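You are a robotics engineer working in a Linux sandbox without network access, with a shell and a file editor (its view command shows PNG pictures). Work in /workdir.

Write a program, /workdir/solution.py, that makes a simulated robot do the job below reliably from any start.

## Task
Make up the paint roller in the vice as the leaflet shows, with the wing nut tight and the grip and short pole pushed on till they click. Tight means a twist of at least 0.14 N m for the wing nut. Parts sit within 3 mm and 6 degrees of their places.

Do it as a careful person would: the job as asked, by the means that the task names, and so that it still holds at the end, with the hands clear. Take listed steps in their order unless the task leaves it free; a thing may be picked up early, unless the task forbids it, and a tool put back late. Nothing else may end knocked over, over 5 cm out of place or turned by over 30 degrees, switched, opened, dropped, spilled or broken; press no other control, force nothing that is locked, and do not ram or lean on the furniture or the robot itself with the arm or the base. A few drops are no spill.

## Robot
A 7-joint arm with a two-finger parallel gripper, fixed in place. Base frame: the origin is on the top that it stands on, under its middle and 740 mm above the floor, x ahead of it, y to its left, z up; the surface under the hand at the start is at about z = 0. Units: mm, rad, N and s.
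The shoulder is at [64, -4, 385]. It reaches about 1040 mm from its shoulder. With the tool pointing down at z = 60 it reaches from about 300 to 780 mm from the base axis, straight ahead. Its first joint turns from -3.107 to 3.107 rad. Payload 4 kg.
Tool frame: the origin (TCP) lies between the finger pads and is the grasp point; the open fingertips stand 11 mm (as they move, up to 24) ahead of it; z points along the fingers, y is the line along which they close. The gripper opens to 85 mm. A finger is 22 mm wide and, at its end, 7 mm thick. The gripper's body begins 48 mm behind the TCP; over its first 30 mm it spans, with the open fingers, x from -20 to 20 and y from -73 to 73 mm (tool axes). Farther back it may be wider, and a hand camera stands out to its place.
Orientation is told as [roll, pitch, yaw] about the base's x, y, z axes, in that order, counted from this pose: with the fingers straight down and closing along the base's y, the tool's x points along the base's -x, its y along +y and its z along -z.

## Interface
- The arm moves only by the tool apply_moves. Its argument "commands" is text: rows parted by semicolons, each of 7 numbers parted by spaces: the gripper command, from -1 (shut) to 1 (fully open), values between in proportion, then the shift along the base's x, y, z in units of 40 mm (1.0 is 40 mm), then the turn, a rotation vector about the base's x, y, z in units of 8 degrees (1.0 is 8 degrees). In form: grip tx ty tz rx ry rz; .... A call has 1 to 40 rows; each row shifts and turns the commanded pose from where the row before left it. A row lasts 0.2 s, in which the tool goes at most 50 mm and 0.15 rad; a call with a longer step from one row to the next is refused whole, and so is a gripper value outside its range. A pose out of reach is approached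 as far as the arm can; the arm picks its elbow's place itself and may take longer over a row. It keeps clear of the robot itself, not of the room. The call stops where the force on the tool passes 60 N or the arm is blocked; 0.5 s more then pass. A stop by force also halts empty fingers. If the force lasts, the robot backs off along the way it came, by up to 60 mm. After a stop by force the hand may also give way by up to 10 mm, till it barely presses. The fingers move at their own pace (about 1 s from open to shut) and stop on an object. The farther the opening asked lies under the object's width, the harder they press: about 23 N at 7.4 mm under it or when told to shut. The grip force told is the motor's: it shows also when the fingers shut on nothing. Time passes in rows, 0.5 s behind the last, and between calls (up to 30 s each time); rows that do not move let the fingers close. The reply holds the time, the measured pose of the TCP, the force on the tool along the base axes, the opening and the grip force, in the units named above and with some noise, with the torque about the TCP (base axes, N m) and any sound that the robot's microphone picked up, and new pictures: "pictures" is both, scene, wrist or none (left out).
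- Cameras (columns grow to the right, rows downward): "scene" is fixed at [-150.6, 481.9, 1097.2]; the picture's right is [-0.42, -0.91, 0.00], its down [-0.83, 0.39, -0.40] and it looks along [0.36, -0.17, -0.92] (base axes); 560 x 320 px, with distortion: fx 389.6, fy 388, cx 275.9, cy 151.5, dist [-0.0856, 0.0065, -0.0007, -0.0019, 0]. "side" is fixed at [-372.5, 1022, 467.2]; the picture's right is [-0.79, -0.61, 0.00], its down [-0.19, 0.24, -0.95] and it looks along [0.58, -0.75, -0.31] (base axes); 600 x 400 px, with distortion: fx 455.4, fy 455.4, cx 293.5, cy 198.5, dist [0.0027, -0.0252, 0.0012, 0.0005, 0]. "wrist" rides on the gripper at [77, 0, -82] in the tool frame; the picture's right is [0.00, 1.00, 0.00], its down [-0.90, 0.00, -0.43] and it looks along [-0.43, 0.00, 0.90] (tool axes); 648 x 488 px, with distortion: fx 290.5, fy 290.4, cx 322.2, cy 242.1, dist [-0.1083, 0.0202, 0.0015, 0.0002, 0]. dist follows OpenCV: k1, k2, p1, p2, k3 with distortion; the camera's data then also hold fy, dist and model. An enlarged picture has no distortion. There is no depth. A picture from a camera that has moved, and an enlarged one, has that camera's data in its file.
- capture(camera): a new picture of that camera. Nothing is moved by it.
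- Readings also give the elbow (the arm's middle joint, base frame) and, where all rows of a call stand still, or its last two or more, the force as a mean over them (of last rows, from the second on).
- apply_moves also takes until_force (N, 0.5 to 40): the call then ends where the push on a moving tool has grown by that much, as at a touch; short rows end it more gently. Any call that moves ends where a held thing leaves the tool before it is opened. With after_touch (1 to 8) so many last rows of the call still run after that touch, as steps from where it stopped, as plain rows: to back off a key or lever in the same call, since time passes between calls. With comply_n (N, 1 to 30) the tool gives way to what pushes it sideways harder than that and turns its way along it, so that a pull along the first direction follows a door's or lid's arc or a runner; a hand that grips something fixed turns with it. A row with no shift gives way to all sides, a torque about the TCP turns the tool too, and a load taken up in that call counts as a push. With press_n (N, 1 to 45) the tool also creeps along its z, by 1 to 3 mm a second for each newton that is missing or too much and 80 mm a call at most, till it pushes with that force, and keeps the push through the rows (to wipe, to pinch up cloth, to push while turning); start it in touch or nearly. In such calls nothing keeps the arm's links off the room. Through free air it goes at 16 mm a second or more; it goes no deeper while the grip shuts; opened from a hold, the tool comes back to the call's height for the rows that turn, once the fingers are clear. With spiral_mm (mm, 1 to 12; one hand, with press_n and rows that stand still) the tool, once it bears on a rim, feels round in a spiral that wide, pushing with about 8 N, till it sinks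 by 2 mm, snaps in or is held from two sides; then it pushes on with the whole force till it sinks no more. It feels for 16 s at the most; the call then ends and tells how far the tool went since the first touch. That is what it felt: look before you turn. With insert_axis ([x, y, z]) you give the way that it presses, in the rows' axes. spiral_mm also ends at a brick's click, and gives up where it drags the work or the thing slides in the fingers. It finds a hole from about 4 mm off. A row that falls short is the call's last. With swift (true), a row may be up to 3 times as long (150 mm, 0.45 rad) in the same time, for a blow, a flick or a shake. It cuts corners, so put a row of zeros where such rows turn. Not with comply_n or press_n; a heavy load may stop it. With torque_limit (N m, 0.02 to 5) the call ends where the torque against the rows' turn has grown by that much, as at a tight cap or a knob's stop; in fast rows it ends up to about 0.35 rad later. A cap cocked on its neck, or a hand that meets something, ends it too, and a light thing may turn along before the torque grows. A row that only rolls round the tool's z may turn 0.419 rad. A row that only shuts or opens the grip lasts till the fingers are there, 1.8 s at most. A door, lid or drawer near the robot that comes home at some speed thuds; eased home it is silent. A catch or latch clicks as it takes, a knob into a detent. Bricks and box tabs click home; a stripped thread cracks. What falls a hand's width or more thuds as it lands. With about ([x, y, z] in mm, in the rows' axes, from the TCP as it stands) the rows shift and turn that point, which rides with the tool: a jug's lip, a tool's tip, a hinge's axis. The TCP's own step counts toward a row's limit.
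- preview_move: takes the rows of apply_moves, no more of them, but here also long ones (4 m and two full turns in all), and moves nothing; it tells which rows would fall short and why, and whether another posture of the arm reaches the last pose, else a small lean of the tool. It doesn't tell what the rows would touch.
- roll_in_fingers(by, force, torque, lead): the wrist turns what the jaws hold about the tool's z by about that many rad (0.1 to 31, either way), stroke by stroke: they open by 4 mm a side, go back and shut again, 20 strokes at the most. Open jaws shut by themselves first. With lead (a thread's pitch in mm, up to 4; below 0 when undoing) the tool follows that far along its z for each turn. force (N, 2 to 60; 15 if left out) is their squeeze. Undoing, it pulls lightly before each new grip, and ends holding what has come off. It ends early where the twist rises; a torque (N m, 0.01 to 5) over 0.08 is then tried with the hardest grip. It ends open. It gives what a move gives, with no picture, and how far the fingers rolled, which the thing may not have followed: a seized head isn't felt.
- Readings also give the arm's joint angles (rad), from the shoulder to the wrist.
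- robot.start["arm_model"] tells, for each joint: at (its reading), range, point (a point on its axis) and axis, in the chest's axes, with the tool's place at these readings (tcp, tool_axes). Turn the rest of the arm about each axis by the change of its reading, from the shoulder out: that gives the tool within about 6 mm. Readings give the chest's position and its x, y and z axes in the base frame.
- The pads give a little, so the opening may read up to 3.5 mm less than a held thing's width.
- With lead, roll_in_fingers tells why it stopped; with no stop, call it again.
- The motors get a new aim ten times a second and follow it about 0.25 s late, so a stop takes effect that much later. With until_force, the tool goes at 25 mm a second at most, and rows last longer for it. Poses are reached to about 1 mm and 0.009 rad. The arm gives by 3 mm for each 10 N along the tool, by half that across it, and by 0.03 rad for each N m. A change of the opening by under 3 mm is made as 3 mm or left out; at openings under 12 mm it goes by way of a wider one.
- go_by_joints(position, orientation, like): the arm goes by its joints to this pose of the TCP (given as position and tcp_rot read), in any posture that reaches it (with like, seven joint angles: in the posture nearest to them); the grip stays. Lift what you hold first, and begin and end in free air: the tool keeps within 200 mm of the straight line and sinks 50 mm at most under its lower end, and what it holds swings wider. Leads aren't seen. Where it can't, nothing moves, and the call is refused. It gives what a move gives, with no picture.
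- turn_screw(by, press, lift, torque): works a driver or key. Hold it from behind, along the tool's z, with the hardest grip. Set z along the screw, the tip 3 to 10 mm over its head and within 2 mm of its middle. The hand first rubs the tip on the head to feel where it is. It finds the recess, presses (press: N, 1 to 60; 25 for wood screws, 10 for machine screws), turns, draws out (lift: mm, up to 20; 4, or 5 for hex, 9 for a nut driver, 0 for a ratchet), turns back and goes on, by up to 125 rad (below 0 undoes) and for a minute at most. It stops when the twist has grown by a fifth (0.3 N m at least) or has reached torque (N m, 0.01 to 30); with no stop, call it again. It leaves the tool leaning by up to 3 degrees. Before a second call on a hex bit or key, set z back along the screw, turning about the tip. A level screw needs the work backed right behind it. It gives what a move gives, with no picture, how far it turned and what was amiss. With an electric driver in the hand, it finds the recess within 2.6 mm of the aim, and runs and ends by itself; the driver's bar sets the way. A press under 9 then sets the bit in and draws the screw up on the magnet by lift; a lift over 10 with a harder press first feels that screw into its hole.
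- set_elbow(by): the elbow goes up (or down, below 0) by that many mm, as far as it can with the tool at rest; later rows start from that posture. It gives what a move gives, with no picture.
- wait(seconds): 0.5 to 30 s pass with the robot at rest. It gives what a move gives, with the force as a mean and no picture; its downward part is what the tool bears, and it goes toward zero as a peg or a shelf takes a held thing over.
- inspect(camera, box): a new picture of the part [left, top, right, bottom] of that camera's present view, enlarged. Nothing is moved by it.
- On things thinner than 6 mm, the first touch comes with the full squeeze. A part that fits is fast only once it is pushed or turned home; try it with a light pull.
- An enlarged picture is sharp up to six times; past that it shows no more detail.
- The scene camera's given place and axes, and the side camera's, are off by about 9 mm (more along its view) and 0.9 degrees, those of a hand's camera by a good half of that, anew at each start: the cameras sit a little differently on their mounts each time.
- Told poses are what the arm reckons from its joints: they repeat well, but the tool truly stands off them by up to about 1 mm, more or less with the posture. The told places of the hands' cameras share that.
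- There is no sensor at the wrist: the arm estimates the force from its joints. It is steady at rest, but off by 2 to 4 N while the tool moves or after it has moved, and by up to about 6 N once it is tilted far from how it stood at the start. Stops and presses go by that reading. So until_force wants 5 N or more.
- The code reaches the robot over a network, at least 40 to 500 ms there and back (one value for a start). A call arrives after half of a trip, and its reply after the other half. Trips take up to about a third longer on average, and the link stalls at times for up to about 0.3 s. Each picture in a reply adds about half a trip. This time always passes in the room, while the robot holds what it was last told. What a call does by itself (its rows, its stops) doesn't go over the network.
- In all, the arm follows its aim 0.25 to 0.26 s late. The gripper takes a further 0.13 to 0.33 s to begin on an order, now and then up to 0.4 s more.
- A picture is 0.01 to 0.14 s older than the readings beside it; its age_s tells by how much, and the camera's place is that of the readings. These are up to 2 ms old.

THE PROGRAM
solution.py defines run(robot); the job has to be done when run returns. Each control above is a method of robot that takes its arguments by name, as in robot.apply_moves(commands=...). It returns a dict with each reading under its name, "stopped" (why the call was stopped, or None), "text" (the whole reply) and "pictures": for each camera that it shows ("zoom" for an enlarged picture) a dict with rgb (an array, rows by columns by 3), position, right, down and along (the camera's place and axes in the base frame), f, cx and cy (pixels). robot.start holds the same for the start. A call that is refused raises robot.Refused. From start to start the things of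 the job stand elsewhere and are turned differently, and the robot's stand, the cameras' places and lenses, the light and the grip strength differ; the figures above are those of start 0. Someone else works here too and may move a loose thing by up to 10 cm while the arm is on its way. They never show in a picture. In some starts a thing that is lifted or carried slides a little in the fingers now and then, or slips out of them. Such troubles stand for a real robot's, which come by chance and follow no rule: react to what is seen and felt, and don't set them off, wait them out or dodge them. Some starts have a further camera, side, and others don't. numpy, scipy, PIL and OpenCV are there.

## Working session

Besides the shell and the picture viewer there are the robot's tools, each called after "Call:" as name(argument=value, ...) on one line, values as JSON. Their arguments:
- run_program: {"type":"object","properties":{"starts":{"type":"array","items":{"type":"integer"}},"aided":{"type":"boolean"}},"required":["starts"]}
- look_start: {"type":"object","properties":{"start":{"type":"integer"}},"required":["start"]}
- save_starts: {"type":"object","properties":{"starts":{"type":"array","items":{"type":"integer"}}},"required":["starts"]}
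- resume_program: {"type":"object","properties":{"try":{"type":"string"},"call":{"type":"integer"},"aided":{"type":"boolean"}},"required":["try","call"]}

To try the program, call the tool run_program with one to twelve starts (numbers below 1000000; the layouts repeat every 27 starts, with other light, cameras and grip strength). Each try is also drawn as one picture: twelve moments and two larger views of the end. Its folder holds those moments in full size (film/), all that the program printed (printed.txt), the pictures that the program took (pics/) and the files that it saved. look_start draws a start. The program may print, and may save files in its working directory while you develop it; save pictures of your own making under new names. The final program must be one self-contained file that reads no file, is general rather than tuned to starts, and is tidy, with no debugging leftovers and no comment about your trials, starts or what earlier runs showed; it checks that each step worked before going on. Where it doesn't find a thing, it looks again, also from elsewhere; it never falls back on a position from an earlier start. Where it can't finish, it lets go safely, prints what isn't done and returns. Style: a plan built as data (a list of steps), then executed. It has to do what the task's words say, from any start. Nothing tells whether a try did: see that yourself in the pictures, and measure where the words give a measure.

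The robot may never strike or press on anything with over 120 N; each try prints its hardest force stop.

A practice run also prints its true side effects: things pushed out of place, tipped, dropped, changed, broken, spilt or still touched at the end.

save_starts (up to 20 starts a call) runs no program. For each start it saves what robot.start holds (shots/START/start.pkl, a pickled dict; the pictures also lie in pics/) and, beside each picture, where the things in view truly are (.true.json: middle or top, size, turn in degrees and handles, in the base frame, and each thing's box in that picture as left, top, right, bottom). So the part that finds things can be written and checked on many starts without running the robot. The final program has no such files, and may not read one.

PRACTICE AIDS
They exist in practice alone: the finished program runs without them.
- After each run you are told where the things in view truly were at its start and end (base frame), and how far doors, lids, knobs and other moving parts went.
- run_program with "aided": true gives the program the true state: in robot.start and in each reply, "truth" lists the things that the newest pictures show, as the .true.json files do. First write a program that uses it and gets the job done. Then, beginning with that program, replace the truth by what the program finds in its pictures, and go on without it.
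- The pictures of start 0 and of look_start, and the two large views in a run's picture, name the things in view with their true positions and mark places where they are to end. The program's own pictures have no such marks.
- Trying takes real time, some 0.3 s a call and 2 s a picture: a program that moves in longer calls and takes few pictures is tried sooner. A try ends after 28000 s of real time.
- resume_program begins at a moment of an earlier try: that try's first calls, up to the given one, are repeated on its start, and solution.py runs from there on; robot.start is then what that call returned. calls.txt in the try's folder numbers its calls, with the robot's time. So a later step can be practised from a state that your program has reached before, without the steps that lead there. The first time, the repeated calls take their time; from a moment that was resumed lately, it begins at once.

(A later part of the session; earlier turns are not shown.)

View /workdir/pics/m.png

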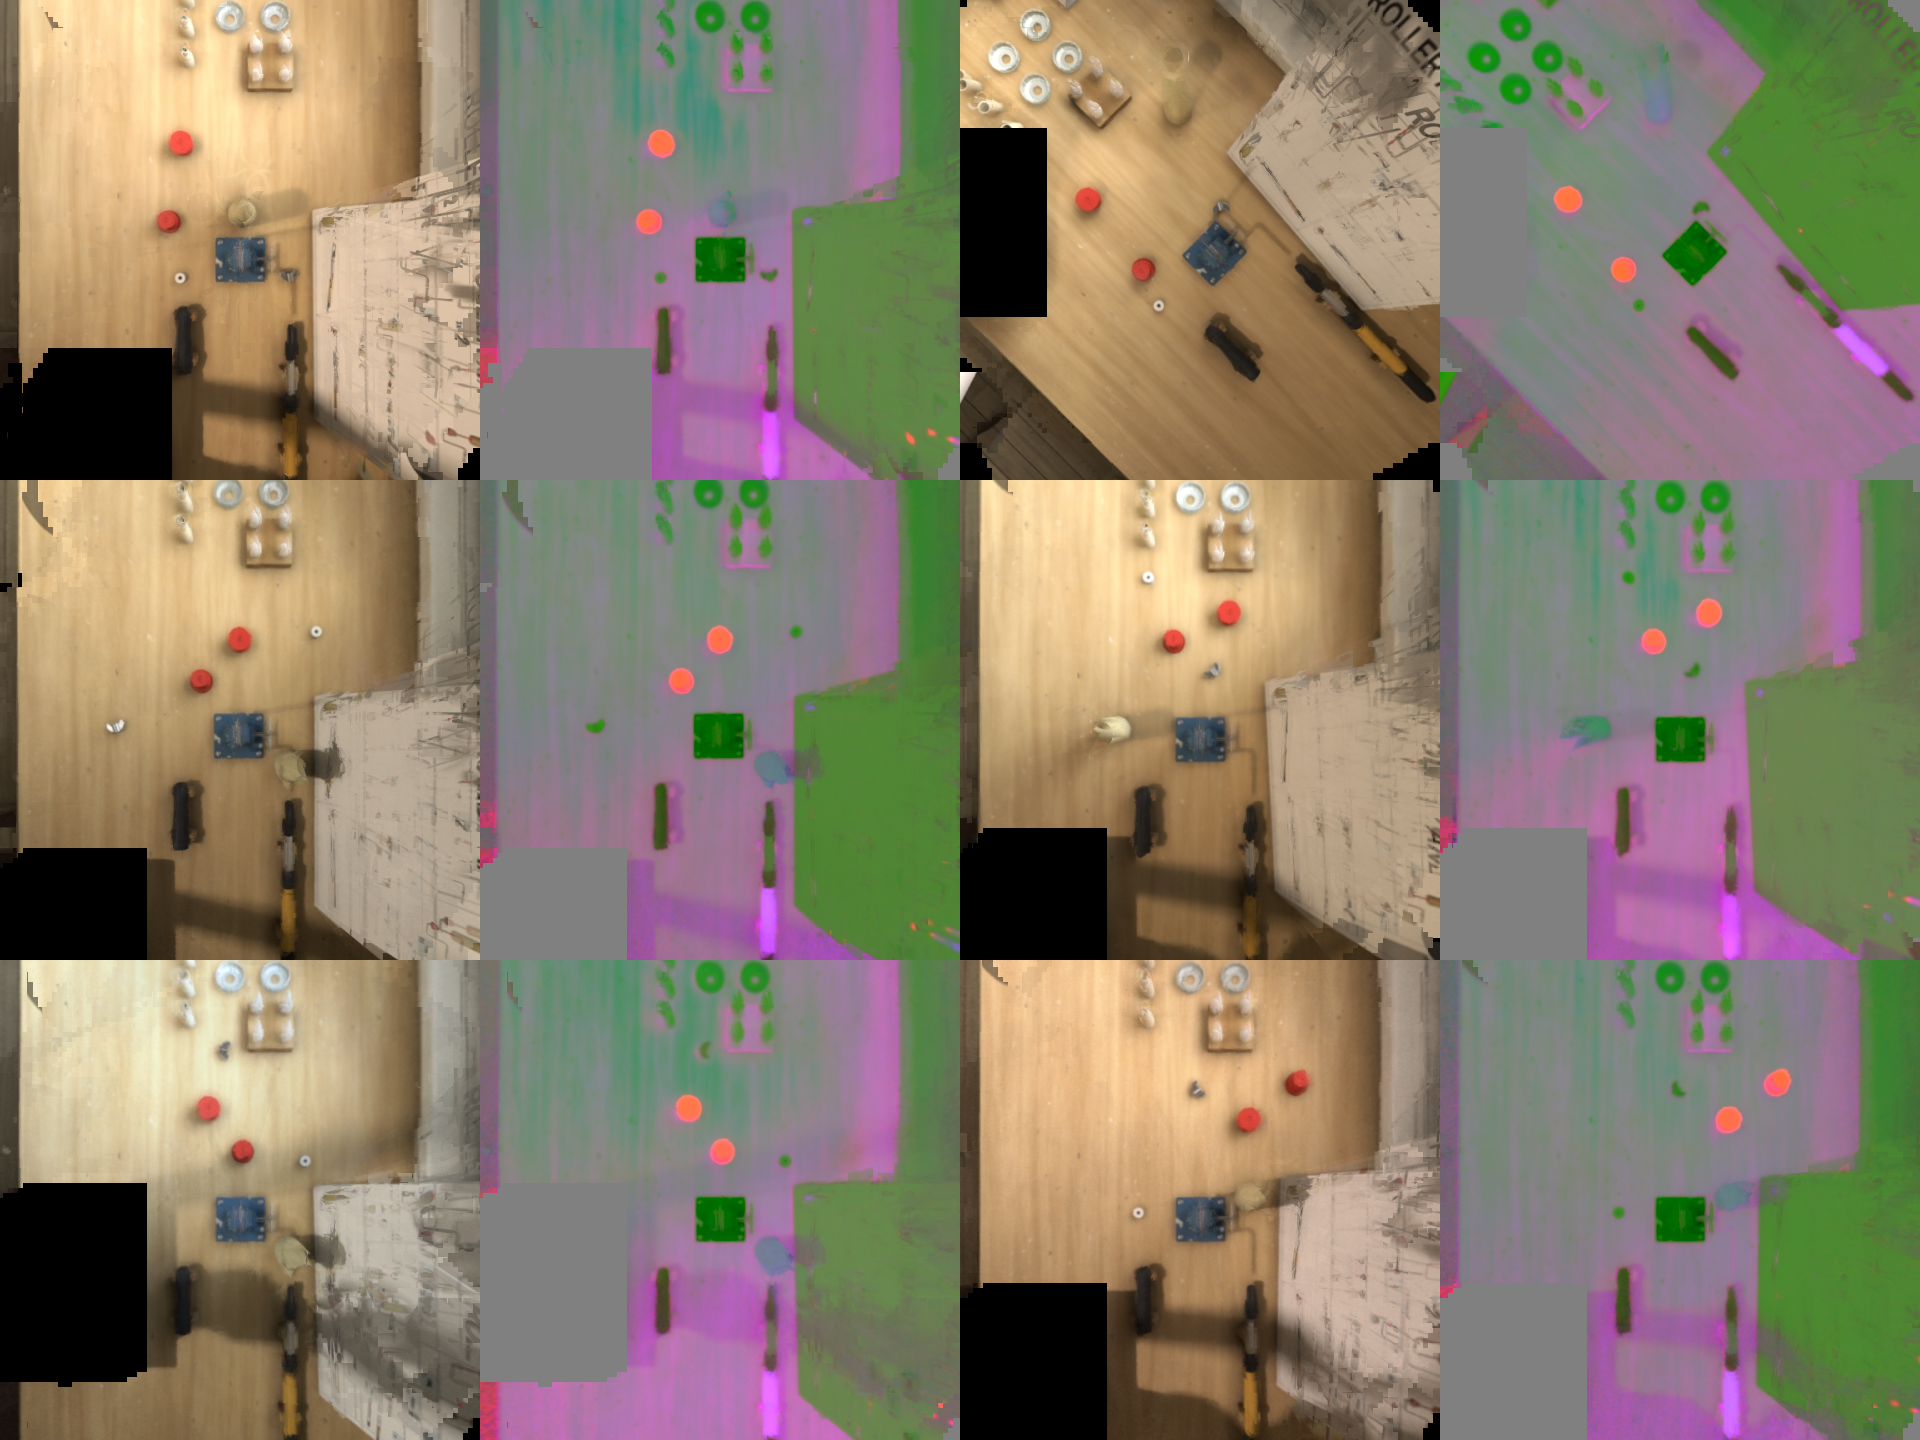

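```bash
cd /workdir && ls -la . src dev && cat src/a_head.py src/b_kin.py src/c_shapes.py
```

```text
.:
total 80
drwxr-xr-x  8 agent agent  4096 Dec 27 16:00 .
drwxr-xr-x 22 root  root   4096 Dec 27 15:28 ..
-rw-r--r--  1 agent agent  1010 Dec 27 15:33 chk.py
drwxr-xr-x  2 agent agent  4096 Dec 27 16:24 dev
drwxr-xr-x  2 agent agent  4096 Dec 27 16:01 pics
drwxr-xr-x 31 agent agent  4096 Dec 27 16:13 runs
drwxr-xr-x 16 agent agent  4096 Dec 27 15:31 shots
-rw-r--r--  1 agent agent  1033 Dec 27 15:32 show.py
-rw-r--r--  1 agent agent 36947 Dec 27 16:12 solution.py
drwxr-xr-x  2 agent agent  4096 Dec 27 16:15 src
drwxr-xr-x  3 agent agent  4096 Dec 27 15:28 start0

dev:
total 144
drwxr-xr-x 2 agent agent 4096 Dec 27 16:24 .
drwxr-xr-x 8 agent agent 4096 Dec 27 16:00 ..
-rw-r--r-- 1 agent agent 4317 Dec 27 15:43 base0.py
-rw-r--r-- 1 agent agent 3026 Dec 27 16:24 cal.pkl
-rw-r--r-- 1 agent agent 2095 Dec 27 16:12 collect1.py
-rw-r--r-- 1 agent agent 1215 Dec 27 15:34 e1.py
-rw-r--r-- 1 agent agent  329 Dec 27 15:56 e10.py
-rw-r--r-- 1 agent agent 1661 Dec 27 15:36 e2.py
-rw-r--r-- 1 agent agent 1079 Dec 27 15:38 e3.py
-rw-r--r-- 1 agent agent  676 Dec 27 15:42 e4.py
-rw-r--r-- 1 agent agent 1827 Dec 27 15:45 e5.py
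-rw-r--r-- 1 agent agent  690 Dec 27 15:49 e6.py
-rw-r--r-- 1 agent agent  502 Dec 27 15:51 e7.py
-rw-r--r-- 1 agent agent  849 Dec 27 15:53 e8.py
-rw-r--r-- 1 agent agent  921 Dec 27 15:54 e9.py
-rw-r--r-- 1 agent agent  176 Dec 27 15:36 fix0.npy
-rw-r--r-- 1 agent agent 1122 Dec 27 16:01 lay.py
-rw-r--r-- 1 agent agent 1332 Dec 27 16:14 lib.py
-rwxr-xr-x 1 agent agent   44 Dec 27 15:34 mk.sh
-rw-r--r-- 1 agent agent  571 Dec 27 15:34 mont.py
-rwxr-xr-x 1 agent agent  140 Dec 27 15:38 pr.sh
-rw-r--r-- 1 agent agent  786 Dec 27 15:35 t1.py
-rw-r--r-- 1 agent agent  852 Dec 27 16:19 t10.py
-rw-r--r-- 1 agent agent 1214 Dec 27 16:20 t11.py
-rw-r--r-- 1 agent agent  702 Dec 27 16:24 t12.py
-rw-r--r-- 1 agent agent  518 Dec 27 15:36 t2.py
-rw-r--r-- 1 agent agent 2064 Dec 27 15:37 t3.py
-rw-r--r-- 1 agent agent 1764 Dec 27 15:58 t4.py
-rw-r--r-- 1 agent agent 1100 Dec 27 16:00 t5.py
-rw-r--r-- 1 agent agent  371 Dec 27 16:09 t6.py
-rw-r--r-- 1 agent agent  921 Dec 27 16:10 t7.py
-rw-r--r-- 1 agent agent  643 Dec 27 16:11 t8.py
-rw-r--r-- 1 agent agent  851 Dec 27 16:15 t9.py
-rw-r--r-- 1 agent agent 5335 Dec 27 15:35 vis0.py

src:
total 60
drwxr-xr-x 2 agent agent 4096 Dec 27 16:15 .
drwxr-xr-x 8 agent agent 4096 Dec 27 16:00 ..
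-rw-r--r-- 1 agent agent 3313 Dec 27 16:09 a_head.py
-rw-r--r-- 1 agent agent 3574 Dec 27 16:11 b_kin.py
-rw-r--r-- 1 agent agent 6683 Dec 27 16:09 c_shapes.py
-rw-r--r-- 1 agent agent 2112 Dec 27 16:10 d_things.py
-rw-r--r-- 1 agent agent 6064 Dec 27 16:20 e_sight.py
-rw-r--r-- 1 agent agent 9874 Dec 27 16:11 f_arm.py
-rw-r--r-- 1 agent agent 4695 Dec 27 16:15 g_top.py
-rw-r--r-- 1 agent agent 3244 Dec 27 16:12 h_eyes.py
"""Make up the paint roller that is clamped in the vice.

Order of the leaflet: spacer, lower hub, sleeve, upper hub, wing nut, grip, pole.
Units are mm, rad and N. A frame is a 4 x 4 pose, in the robot's base unless said otherwise.
"""
import itertools
from dataclasses import dataclass, replace

import cv2
import numpy as np
from scipy.optimize import least_squares
from scipy.sparse.csgraph import dijkstra
from scipy.spatial.transform import Rotation

X, Y, UP = np.eye(3)
TOOL_DOWN = np.diag([-1.0, 1.0, -1.0])
inverse = np.linalg.inv


class Failed(Exception):
    """A step did not work."""


# ---------------------------------------------------------------- geometry

def vec(*values):
    return np.array(values, float)


def length(v):
    return np.linalg.norm(v, axis=-1)


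def unit(v):
    return v / np.maximum(length(v), 1e-9)[..., None]


def heading(angle):
    """Level unit vector at this angle from the base's x."""
    return vec(np.cos(angle), np.sin(angle), 0)


def bearing(v):
    return np.arctan2(v[1], v[0])


def around(count):
    return np.arange(count) * 2 * np.pi / count


def wrap(angle):
    return (angle + np.pi) % (2 * np.pi) - np.pi


def turn(rotation_vector):
    return Rotation.from_rotvec(np.array(rotation_vector, float)).as_matrix()


def turn_between(start, end):
    return Rotation.from_matrix(end @ np.swapaxes(start, -1, -2)).as_rotvec()


def axes_from(z, x):
    """Axes (columns) with this z and an x as near to the given one as can be."""
    z = unit(z)
    x = unit(x - z * np.dot(x, z))
    return np.stack([x, np.cross(z, x), z], -1)


def frame_at(position=(0, 0, 0), axes=np.eye(3)):
    frame = np.zeros(np.broadcast_shapes(np.shape(position)[:-1], axes.shape[:-2]) + (4, 4))
    frame[..., :3, :3], frame[..., :3, 3], frame[..., 3, 3] = axes, position, 1
    return frame


def shifted(frame, shift):
    return frame_at(frame[..., :3, 3] + shift, frame[..., :3, :3])


def spun(frame, angle):
    """The frame turned about its own z."""
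    return frame @ frame_at(axes=turn(np.multiply.outer(angle, UP)))


def out_of(frame, points):
    """Points given in a frame (or in each of a stack of frames), in the frame's parent."""
    origin = frame[:3, 3] if frame.ndim == 2 else frame[..., None, :3, 3]
    return np.asarray(points, float) @ np.swapaxes(frame[..., :3, :3], -1, -2) + origin


def into(frame, points):
    return (points - frame[:3, 3]) @ frame[:3, :3]


def between(start, end, step, angle):
    """Frames on the straight way from start to end, so far apart at most; start is left out."""
    shift, twist = end[:3, 3] - start[:3, 3], turn_between(start[:3, :3], end[:3, :3])
    count = max(1, int(np.ceil(max(length(shift) / step, length(twist) / angle))))
    share = np.arange(1, count + 1)[:, None] / count
    return frame_at(start[:3, 3] + share * shift, turn(share * twist) @ start[:3, :3])


def along_lines(starts, ends, step):
    """Evenly spread points on line segments, and the segments' directions there."""
    counts = np.ceil(length(ends - starts) / step).astype(int)
    which = np.repeat(np.arange(len(counts)), counts)
    share = (np.arange(len(which)) - (np.cumsum(counts) - counts)[which] + 0.5) / counts[which]
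    runs = (ends - starts)[which]
    return starts[which] + share[:, None] * runs, unit(runs)
# ---------------------------------------------------------------- kinematics

class Kinematics:
    """The arm's chain, from robot.start. All methods work on stacks of postures."""

    def __init__(self, start):
        model = start["arm_model"]
        self.zero = np.array(model["at"], float)
        self.limit = np.array(model["range"], float)
        chest = np.array(start["chest position"], float)
        self.points = np.array(model["point"], float) + chest
        self.axes = unit(np.array(model["axis"], float))
        self.tool = frame_at(model["tcp"] + chest, Rotation.from_matrix(np.transpose(model["tool_axes"])).as_matrix())
        self.points, self.axes, self.tool = (a[0] for a in self.chain(np.zeros((1, 7))))
        self.zero = np.zeros(7)
        self.shoulder = vec(*self.points[0, :2], self.points[1, 2])
        self.upper, self.fore, self.hand = np.diff(np.r_[self.points[[1, 3, 5], 2], self.tool[2, 3]])

    def chain(self, q):
        """Points on the joints' axes, those axes, and the tool's frame."""
        rot, shift = np.tile(np.eye(3), (len(q), 1, 1)), np.zeros((len(q), 3))
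        points, axes = [], []
        for point, axis, angle in zip(self.points, self.axes, (q - self.zero).T):
            points.append(rot @ point + shift)
            axes.append(rot @ axis)
            rot = rot @ turn(angle[:, None] * axis)
            shift = points[-1] - rot @ point
        return np.stack(points, 1), np.stack(axes, 1), frame_at(shift, rot) @ self.tool

    def follow(self, q, frame, rounds=3):
        """The postures nearest to q with the tool at this frame, and whether they get there."""
        for left in range(rounds, -1, -1):
            points, axes, tool = self.chain(q)
            tcp = tool[:, :3, 3]
            error = np.c_[(frame[..., :3, 3] - tcp) / 1000, turn_between(tool[:, :3, :3], frame[..., :3, :3])]
            if left:
                jac = np.concatenate([np.cross(axes, tcp[:, None] - points) / 1000, axes], -1)
                square = jac.transpose(0, 2, 1) @ jac + 1e-5 * np.eye(6)
                q = q + np.clip((jac @ np.linalg.solve(square, error[..., None]))[..., 0], -0.5, 0.5)
        return q, np.abs(error).max(-1) < 0.002

    def solve(self, frame, swivel, flip):
        """Postures with the elbow swung by swivel from upright; flip (1 or -1) is the wrist's bend."""
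        reach = frame[:3, 3] - self.hand * frame[:3, 2] - self.shoulder
        line, span = unit(reach), length(reach)
        along = (span ** 2 + self.upper ** 2 - self.fore ** 2) / (2 * span)
        out = turn(np.outer(swivel, line)) @ unit(UP - line * line[2])
        upper = unit(line * along + out * np.sqrt(max(self.upper ** 2 - along ** 2, 1.0)))
        q = np.zeros((len(swivel), 7))
        q[:, 0], q[:, 1] = bearing(upper.T), np.arccos(upper[:, 2])
        rot = turn(q[:, :1] * UP) @ turn(q[:, 1:2] * Y)
        for joint, link, sign in ((2, unit(reach - self.upper * upper), 1), (4, frame[None, :3, 2], flip)):
            local = (link[:, None] @ rot)[:, 0].T
            q[:, joint], q[:, joint + 1] = -bearing(sign * local), sign * np.arccos(np.clip(local[2], -1, 1))
            rot = rot @ turn(-q[:, joint, None] * UP) @ turn(q[:, joint + 1, None] * Y)
        rest = rot.transpose(0, 2, 1) @ frame[:3, :3] @ self.tool[:3, :3].T
        q[:, 6] = -bearing(rest[:, :, 0].T)
        return self.follow(q, frame)

    def room(self, q):
        """How far each posture is from the nearest end of a joint's range."""
        return np.minimum(q - self.limit[:, 0], self.limit[:, 1] - q).min(-1)




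# ---------------------------------------------------------------- shapes

def polygon_distance(corners, points):
    """Distance of points in a plane from a polygon; below 0 inside it."""
    sides = np.roll(corners, -1, 0) - corners
    du, dv = points[:, :1] - corners[:, 0], points[:, 1:] - corners[:, 1]
    share = np.clip((du * sides[:, 0] + dv * sides[:, 1]) / (sides ** 2).sum(1), 0, 1)
    distance = np.hypot(du - share * sides[:, 0], dv - share * sides[:, 1]).min(1)
    crossed = ((dv < 0) != (dv < sides[:, 1])) & (sides[:, 1] * (dv * sides[:, 0] - du * sides[:, 1]) > 0)
    return np.where(crossed.sum(1) % 2, -distance, distance)


class Turned:
    """A round solid about the z of its frame; the outline is a closed list of (radius, height)."""

    def __init__(self, outline, frame=np.eye(4)):
        self.outline, self.frame = np.array(outline, float), frame
        radii, heights = self.outline.T
        self.section = np.stack([np.where(radii > 0, radii, -1000), heights], 1)
        self.low, self.high = vec(-radii.max(), -radii.max(), heights.min()), vec(radii.max(), radii.max(), heights.max())

    def distance(self, points):
        return polygon_distance(self.section, np.stack([length(points[:, :2]), points[:, 2]], 1))

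    def edges(self, eye, step):
        """Points and directions on the sharp rims, and on the flanks as outlined from the eye."""
        sides = unit(np.roll(self.outline, -1, 0) - self.outline)
        bends = (sides * np.roll(sides, 1, 0)).sum(1)
        for (radius, height), end, (dr, dz), bend in zip(self.outline, np.roll(self.outline, -1, 0), sides, bends):
            if radius > 0 and bend < 0.9:
                angles = around(int(2 * np.pi * radius / step) + 4)
                ring = np.stack([np.cos(angles), np.sin(angles), 0 * angles], 1)
                yield radius * ring + height * UP, np.cross(UP, ring)
            graze = dz * radius + dr * (eye[2] - height)
            if radius > 0 and abs(graze) < abs(dz) * length(eye[:2]):
                angle = np.arccos(graze / (dz * length(eye[:2])))
                out = np.array([heading(bearing(eye) + angle), heading(bearing(eye) - angle)])
                yield along_lines(radius * out + height * UP, end[0] * out + end[1] * UP, step)


class Slab:
    """A polygon in the xy plane of its frame, drawn out from z = low to z = high."""

    def __init__(self, outline, low, high, frame=np.eye(4)):
        self.outline, self.frame = np.array(outline, float), frame
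        self.low, self.high = vec(*self.outline.min(0), low), vec(*self.outline.max(0), high)

    def distance(self, points):
        gaps = np.stack([polygon_distance(self.outline, points[:, :2]),
                         np.maximum(self.low[2] - points[:, 2], points[:, 2] - self.high[2])], 1)
        return length(np.maximum(gaps, 0)) + np.minimum(gaps.max(1), 0)

    def edges(self, eye, step):
        low, high = (np.insert(self.outline, 2, z, 1) for z in (self.low[2], self.high[2]))
        yield along_lines(np.r_[low, high, low], np.r_[np.roll(low, 1, 0), np.roll(high, 1, 0), high], step)


def box(xs, ys, zs):
    return Slab([(xs[0], ys[0]), (xs[1], ys[0]), (xs[1], ys[1]), (xs[0], ys[1])], *zs)


def rod(start, end, radius):
    run = vec(*end) - start
    return Turned([(0, 0), (radius, 0), (radius, length(run)), (0, length(run))],
                  frame_at(start, axes_from(run, vec(3, 2, 1))))


@dataclass(frozen=True, eq=False)
class Body:
    """Solids that belong together, at a place; step is the spacing of points on their edges."""
    solids: tuple
    step: float = 10.0
    frame: np.ndarray = None

    def at(self, frame):
        return replace(self, frame=frame)

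    def distance(self, points, within):
        """Distance of points (n x 3) from the body; exact where it is less than within."""
        nearest = np.full(len(points), np.inf)
        for solid in self.solids:
            local = into(self.frame @ solid.frame, points)
            out = np.maximum(solid.low - local, local - solid.high)
            near = np.maximum(np.maximum(out[:, 0], out[:, 1]), out[:, 2]) < within
            if near.any():
                nearest[near] = np.minimum(nearest[near], solid.distance(local[near]))
        return nearest

    def edges(self, eye):
        points, directions = [], []
        for solid in self.solids:
            frame = self.frame @ solid.frame
            for local, along in solid.edges(into(frame, eye), self.step):
                points.append(out_of(frame, local))
                directions.append(along @ frame[:3, :3].T)
        return np.concatenate(points), np.concatenate(directions)


def hidden(eye, points, bodies):
    """Which points the bodies hide from the eye."""
    steps = 0.8 * 1.27 ** np.arange(26)
    samples = (points[:, None] + unit(eye - points)[:, None] * steps[:, None]).reshape(-1, 3)
    inside = np.min([body.distance(samples, 0) for body in bodies], 0) < -0.15
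    return (inside.reshape(len(points), len(steps)) & (steps < length(eye - points)[:, None])).any(1)


def balls_in(low, high, margin):
    """Balls (x, y, z, radius) that fill a box, and its corners, all grown by the margin."""
    low, high = np.minimum(low, high), np.maximum(low, high)
    radius = (high - low).min() / 2
    spans = [np.linspace(a + radius, b - radius, 1 + int(np.ceil((b - a - 2 * radius) / (1.5 * radius) - 0.01)))
             for a, b in zip(low, high)]
    return ([(*centre, radius + margin) for centre in itertools.product(*spans)]
            + [(*corner, margin) for corner in itertools.product(*zip(low, high))])


def fingertip(opening):
    """How far the fingertips stand ahead of the TCP."""
    return np.interp(opening, [20, 36, 46, 54, 68, 85], [24, 23.5, 22, 20.6, 17.5, 11])


def hand_balls(opening):
    """The gripper and its camera as balls in the tool's frame."""
    tip, half, wide = fingertip(opening), opening / 2, 57 + opening * 0.19
    balls = [(0, 0, z, 46) for z in (-95, -120, -145, -170)]
    for low, high, margin in (((70, -13, -106), (96, 13, -80), 4), ((30, -45, -157), (73, 45, -137), 4),
                              ((30, -15, -137), (85, 15, -106), 4), ((-54, -19, -115), (-30, 19, -79), 4),
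                              ((-20, -wide, -85), (20, wide, -48), 2)):
        balls += balls_in(low, high, margin)
    for side in (1, -1):
        balls += balls_in((-11, side * half, tip - 37), (11, side * (half + 7), tip), 0)
        balls += balls_in((-11, side * (half + 2), tip - 40), (11, side * (half + 17), tip - 17), 0)
        balls += balls_in((-18, side * half * 0.8, -52), (18, side * (half + wide + 17) / 2, tip - 42), 1)
    return np.array(balls)
```

```bash
cd /workdir && cat src/d_things.py src/e_sight.py
```

```text
# ---------------------------------------------------------------- the things of the job
# The bench's frame stands on the top under the axle; the shank points along its -y.

AXLE_TIP, SHANK_TIP, SHANK_HEIGHT = 249.0, 154.0, 148.0
ALONG_SHANK = axes_from(-Y, X)
AXLE = Turned([(0, 45), (3, 45), (3, 53), (6, 53), (6, 55), (3, 55), (3, AXLE_TIP - 3), (2, AXLE_TIP), (0, AXLE_TIP)])
SHANK = Turned([(0, 80), (3, 80), (3, 104), (6, 107), (6, 109), (3, 109), (3, SHANK_TIP - 3), (2, SHANK_TIP),
                (0, SHANK_TIP)], frame_at((0, 0, SHANK_HEIGHT), ALONG_SHANK))
WIRE = Body((AXLE, SHANK, rod((0, -70, 47), (0, -70, 141), 3), rod((0, -62, 39), (0, -8, 39), 3)), 3.0)
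VICE = Body((box((-49, 49), (-85, 4), (0, 7.5)), box((3, 9), (-59, -19), (38, 48)), box((-9, -3), (-59, -19), (38, 48)),
             box((-27, 27), (-57, -22), (8, 44)), rod((60, -67, 22), (60, -13, 22), 2),
             rod((27, -40, 22), (62, -40, 22), 3.5)), 5.0)

HUB = [(3.5, 1.5), (5, 0), (23, 0), (23, 8), (18.25, 8), (18.25, 22), (16.5, 28), (5, 28), (3.5, 26.5)]
WING = [(7, 2.3), (12.5, 4.7), (18, 13.2), (16.5, 20.9), (12.3, 22), (7, 14)]
WING_PLANE = frame_at(axes=axes_from(-Y, X))
SPACER = Body((Turned([(3.5, 1), (4.5, 0), (10, 0), (10, 10), (4.5, 10), (3.5, 9)]),), 1.5)
LOWER_HUB = Body((Turned(HUB),), 3.0)
UPPER_HUB = Body((Turned([(radius, 28 - height) for radius, height in HUB]),), 3.0)
SLEEVE = Body((Turned([(19, 0), (26.5, 0), (26.5, 150), (19, 150)]),), 5.0)
NUT = Body((Turned([(3, 0), (7, 0), (7, 15), (3, 15)]), Slab(WING, -1.5, 1.5, WING_PLANE),
            Slab([(-out, height) for out, height in WING], -1.5, 1.5, WING_PLANE)), 1.2)
GRIP = Body((Turned([(4, 0), (8.5, 0), (11.5, 6), (13.5, 22), (11.6, 38), (14.2, 62), (14.6, 95), (15.7, 108),
                     (15.7, 122), (14.5, 125), (9, 125), (9, 92), (4, 92)]),), 3.0)
POLE = Body((Turned([(0, 0), (6.5, 0), (8.7, 5), (8.7, 34), (13.2, 34), (13.2, 58), (11, 64), (9.8, 64), (9.8, 129),
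                     (12.5, 129), (14, 133), (14, 158), (12.3, 163), (12.3, 282), (13.5, 282), (13.5, 350),
                     (10, 360), (0, 360)]),), 4.0)


# ---------------------------------------------------------------- pictures

class View:
    """A picture with its camera. mount: the camera's shift and turn from its told place, in its own axes."""

    def __init__(self, picture, mount=np.zeros(6), hand=np.zeros((0, 4))):
        self.rgb, self.hand = np.ascontiguousarray(picture["rgb"], np.uint8), hand
        axes = np.array([picture["right"], picture["down"], picture["along"]], float).T
        self.told = frame_at(picture["position"], Rotation.from_matrix(axes).as_matrix())
        self.lens = np.array([[picture["f"], 0, picture["cx"] - 0.5],
                              [0, picture.get("fy", picture["f"]), picture["cy"] - 0.5], [0, 0, 1]], float)
        self.dist = np.array(picture.get("dist", [0] * 5), float)
        self.remount(mount)
        red, green, blue = cv2.split(np.log(cv2.GaussianBlur(self.rgb.astype(np.float32), (0, 0), 0.7) + 12))
        self.tones = cv2.merge([(red + green + blue) / 3, red - green, green - blue])

    def remount(self, mount):
        self.frame = self.told @ frame_at(mount[:3], turn(mount[3:]))
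        self.eye = self.frame[:3, 3]

    def project(self, points):
        """Pixels of points; far outside the picture for what the camera does not face."""
        local = into(self.frame, points)
        x, y = (local[..., k] / np.maximum(local[..., 2], 1e-3) for k in (0, 1))
        k1, k2, p1, p2, k3 = self.dist
        r2 = np.minimum(x * x + y * y, 4)
        gain = 1 + r2 * (k1 + r2 * (k2 + r2 * k3))
        bent = np.stack([x * gain + 2 * p1 * x * y + p2 * (r2 + 2 * x * x),
                         y * gain + 2 * p2 * x * y + p1 * (r2 + 2 * y * y)], -1)
        return np.where(r2[..., None] < 4, bent * np.diag(self.lens)[:2] + self.lens[:2, 2], -1e4)

    def rays(self, pixels):
        pixels = np.asarray(pixels, float)
        flat = cv2.undistortPointsIter(pixels.reshape(-1, 1, 2), self.lens, self.dist, None, None, (3, 20, 1e-5))
        return unit(np.insert(flat.reshape(pixels.shape), 2, 1, -1) @ self.frame[:3, :3].T)

    def on_level(self, pixels, height):
        rays = self.rays(pixels)
        return self.eye + rays * (height - self.eye[2]) / np.minimum(rays[..., 2:], -1e-3)

    def past_hand(self, rays):
        """Which rays (n x 3) miss the hand."""
        centres = self.hand[:, :3] - self.eye
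        reach = rays @ centres.T
        return ~((reach > 0) & (length(centres) ** 2 - reach ** 2 < self.hand[:, 3] ** 2)).any(1)

    def shows(self, points, bodies):
        """Which points (n x 3) are in the picture, with neither the hand nor a body before them."""
        pixels = self.project(points)
        shown = ((pixels > 2) & (pixels < vec(*self.rgb.shape[1::-1]) - 3)).all(1)
        shown &= self.past_hand(unit(points - self.eye))
        shown[shown] = ~hidden(self.eye, points[shown], bodies)
        return shown

    def sample(self, image, pixels):
        pixels = pixels.astype(np.float32)
        return cv2.remap(image, pixels[..., 0], pixels[..., 1], cv2.INTER_LINEAR, borderMode=cv2.BORDER_REPLICATE)


def nearest_edges(view, points, directions, reach, tint):
    """Look across model edges for edges in the picture.

    Gives the way across each (in space), how far off the picture's edge lies that way, and how clear it is."""
    across = unit(np.cross(directions, points - view.eye))
    pixels = view.project(points)
    per_mm, along = view.project(points + across) - pixels, view.project(points + directions) - pixels
    pixel = 1 / np.median(length(per_mm))
    reach = max(reach, 2 * pixel)
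    step = max(reach / 16, 0.6 * pixel)
    offsets = np.arange(-int(reach / step) - 2, int(reach / step) + 3) * step
    line = pixels[:, None] + offsets[:, None] * per_mm[:, None]
    tones = sum(view.sample(view.tones, line + k * step * along[:, None]) for k in (-2, 0, 2)) / 3
    change = length((tones[:, 2:] - tones[:, :-2]) * tint)
    before, here, after = change[:, :-2], change[:, 1:-1], change[:, 2:]
    clear = here ** 2 / (here ** 2 + 0.05 ** 2) * ((here >= before) & (here > after))
    best = (np.arange(len(points)),
            np.argmax(clear * here ** 0.3 * np.exp(-2 * (offsets[2:-2] / reach) ** 2), 1))
    fine = 0.5 * (before - after)[best] / np.minimum((before + after - 2 * here)[best], -1e-6)
    return across, offsets[2:-2][best[1]] + step * np.clip(fine, -1, 1), clear[best], reach


def fit(body, views, loose, reaches, others=(), axes=np.eye(3), tint=(0.5, 1.5, 1.5)):
    """Move a body till its edges lie on those of the pictures; gives it and the share of edges found.

    loose: how far it may well be shifted along, and turned about, the axes. reaches: how far to look, round by round."""
    start, loose, moved = body.frame, vec(*loose), np.zeros(6)
    for reach in reaches:
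        rows, gaps, weights, scales = [], [], [], []
        for view in views:
            points, directions = body.edges(view.eye)
            shown = view.shows(points, [body, *others])
            if shown.sum() > 5:
                across, gap, clear, scale = nearest_edges(view, points[shown], directions[shown], reach, tint)
                levers = np.cross(points[shown] - body.frame[:3, 3], across)
                rows.append(np.c_[across @ axes, levers @ axes] * loose)
                gaps.append(gap), weights.append(clear), scales.append(0 * gap + scale / 3)
        if not rows:
            return body, 0.0
        rows, gaps, weights, scales = map(np.concatenate, (rows, gaps, weights, scales))
        change = np.zeros(6)
        for _ in range(5):
            trust = weights / (scales ** 2 + (gaps - rows @ change) ** 2) * 100 / max(len(gaps), 100)
            change = np.linalg.solve((rows.T * trust) @ rows + np.eye(6), (rows.T * trust) @ gaps - moved)
        moved = moved + change
        shift, twist = (axes @ part for part in (moved * loose).reshape(2, 3))
        body = body.at(frame_at(start[:3, 3] + shift, turn(twist) @ start[:3, :3]))
    return body, float(np.mean(weights * np.exp(-0.5 * ((gaps - rows @ change) / scales) ** 2)))
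```

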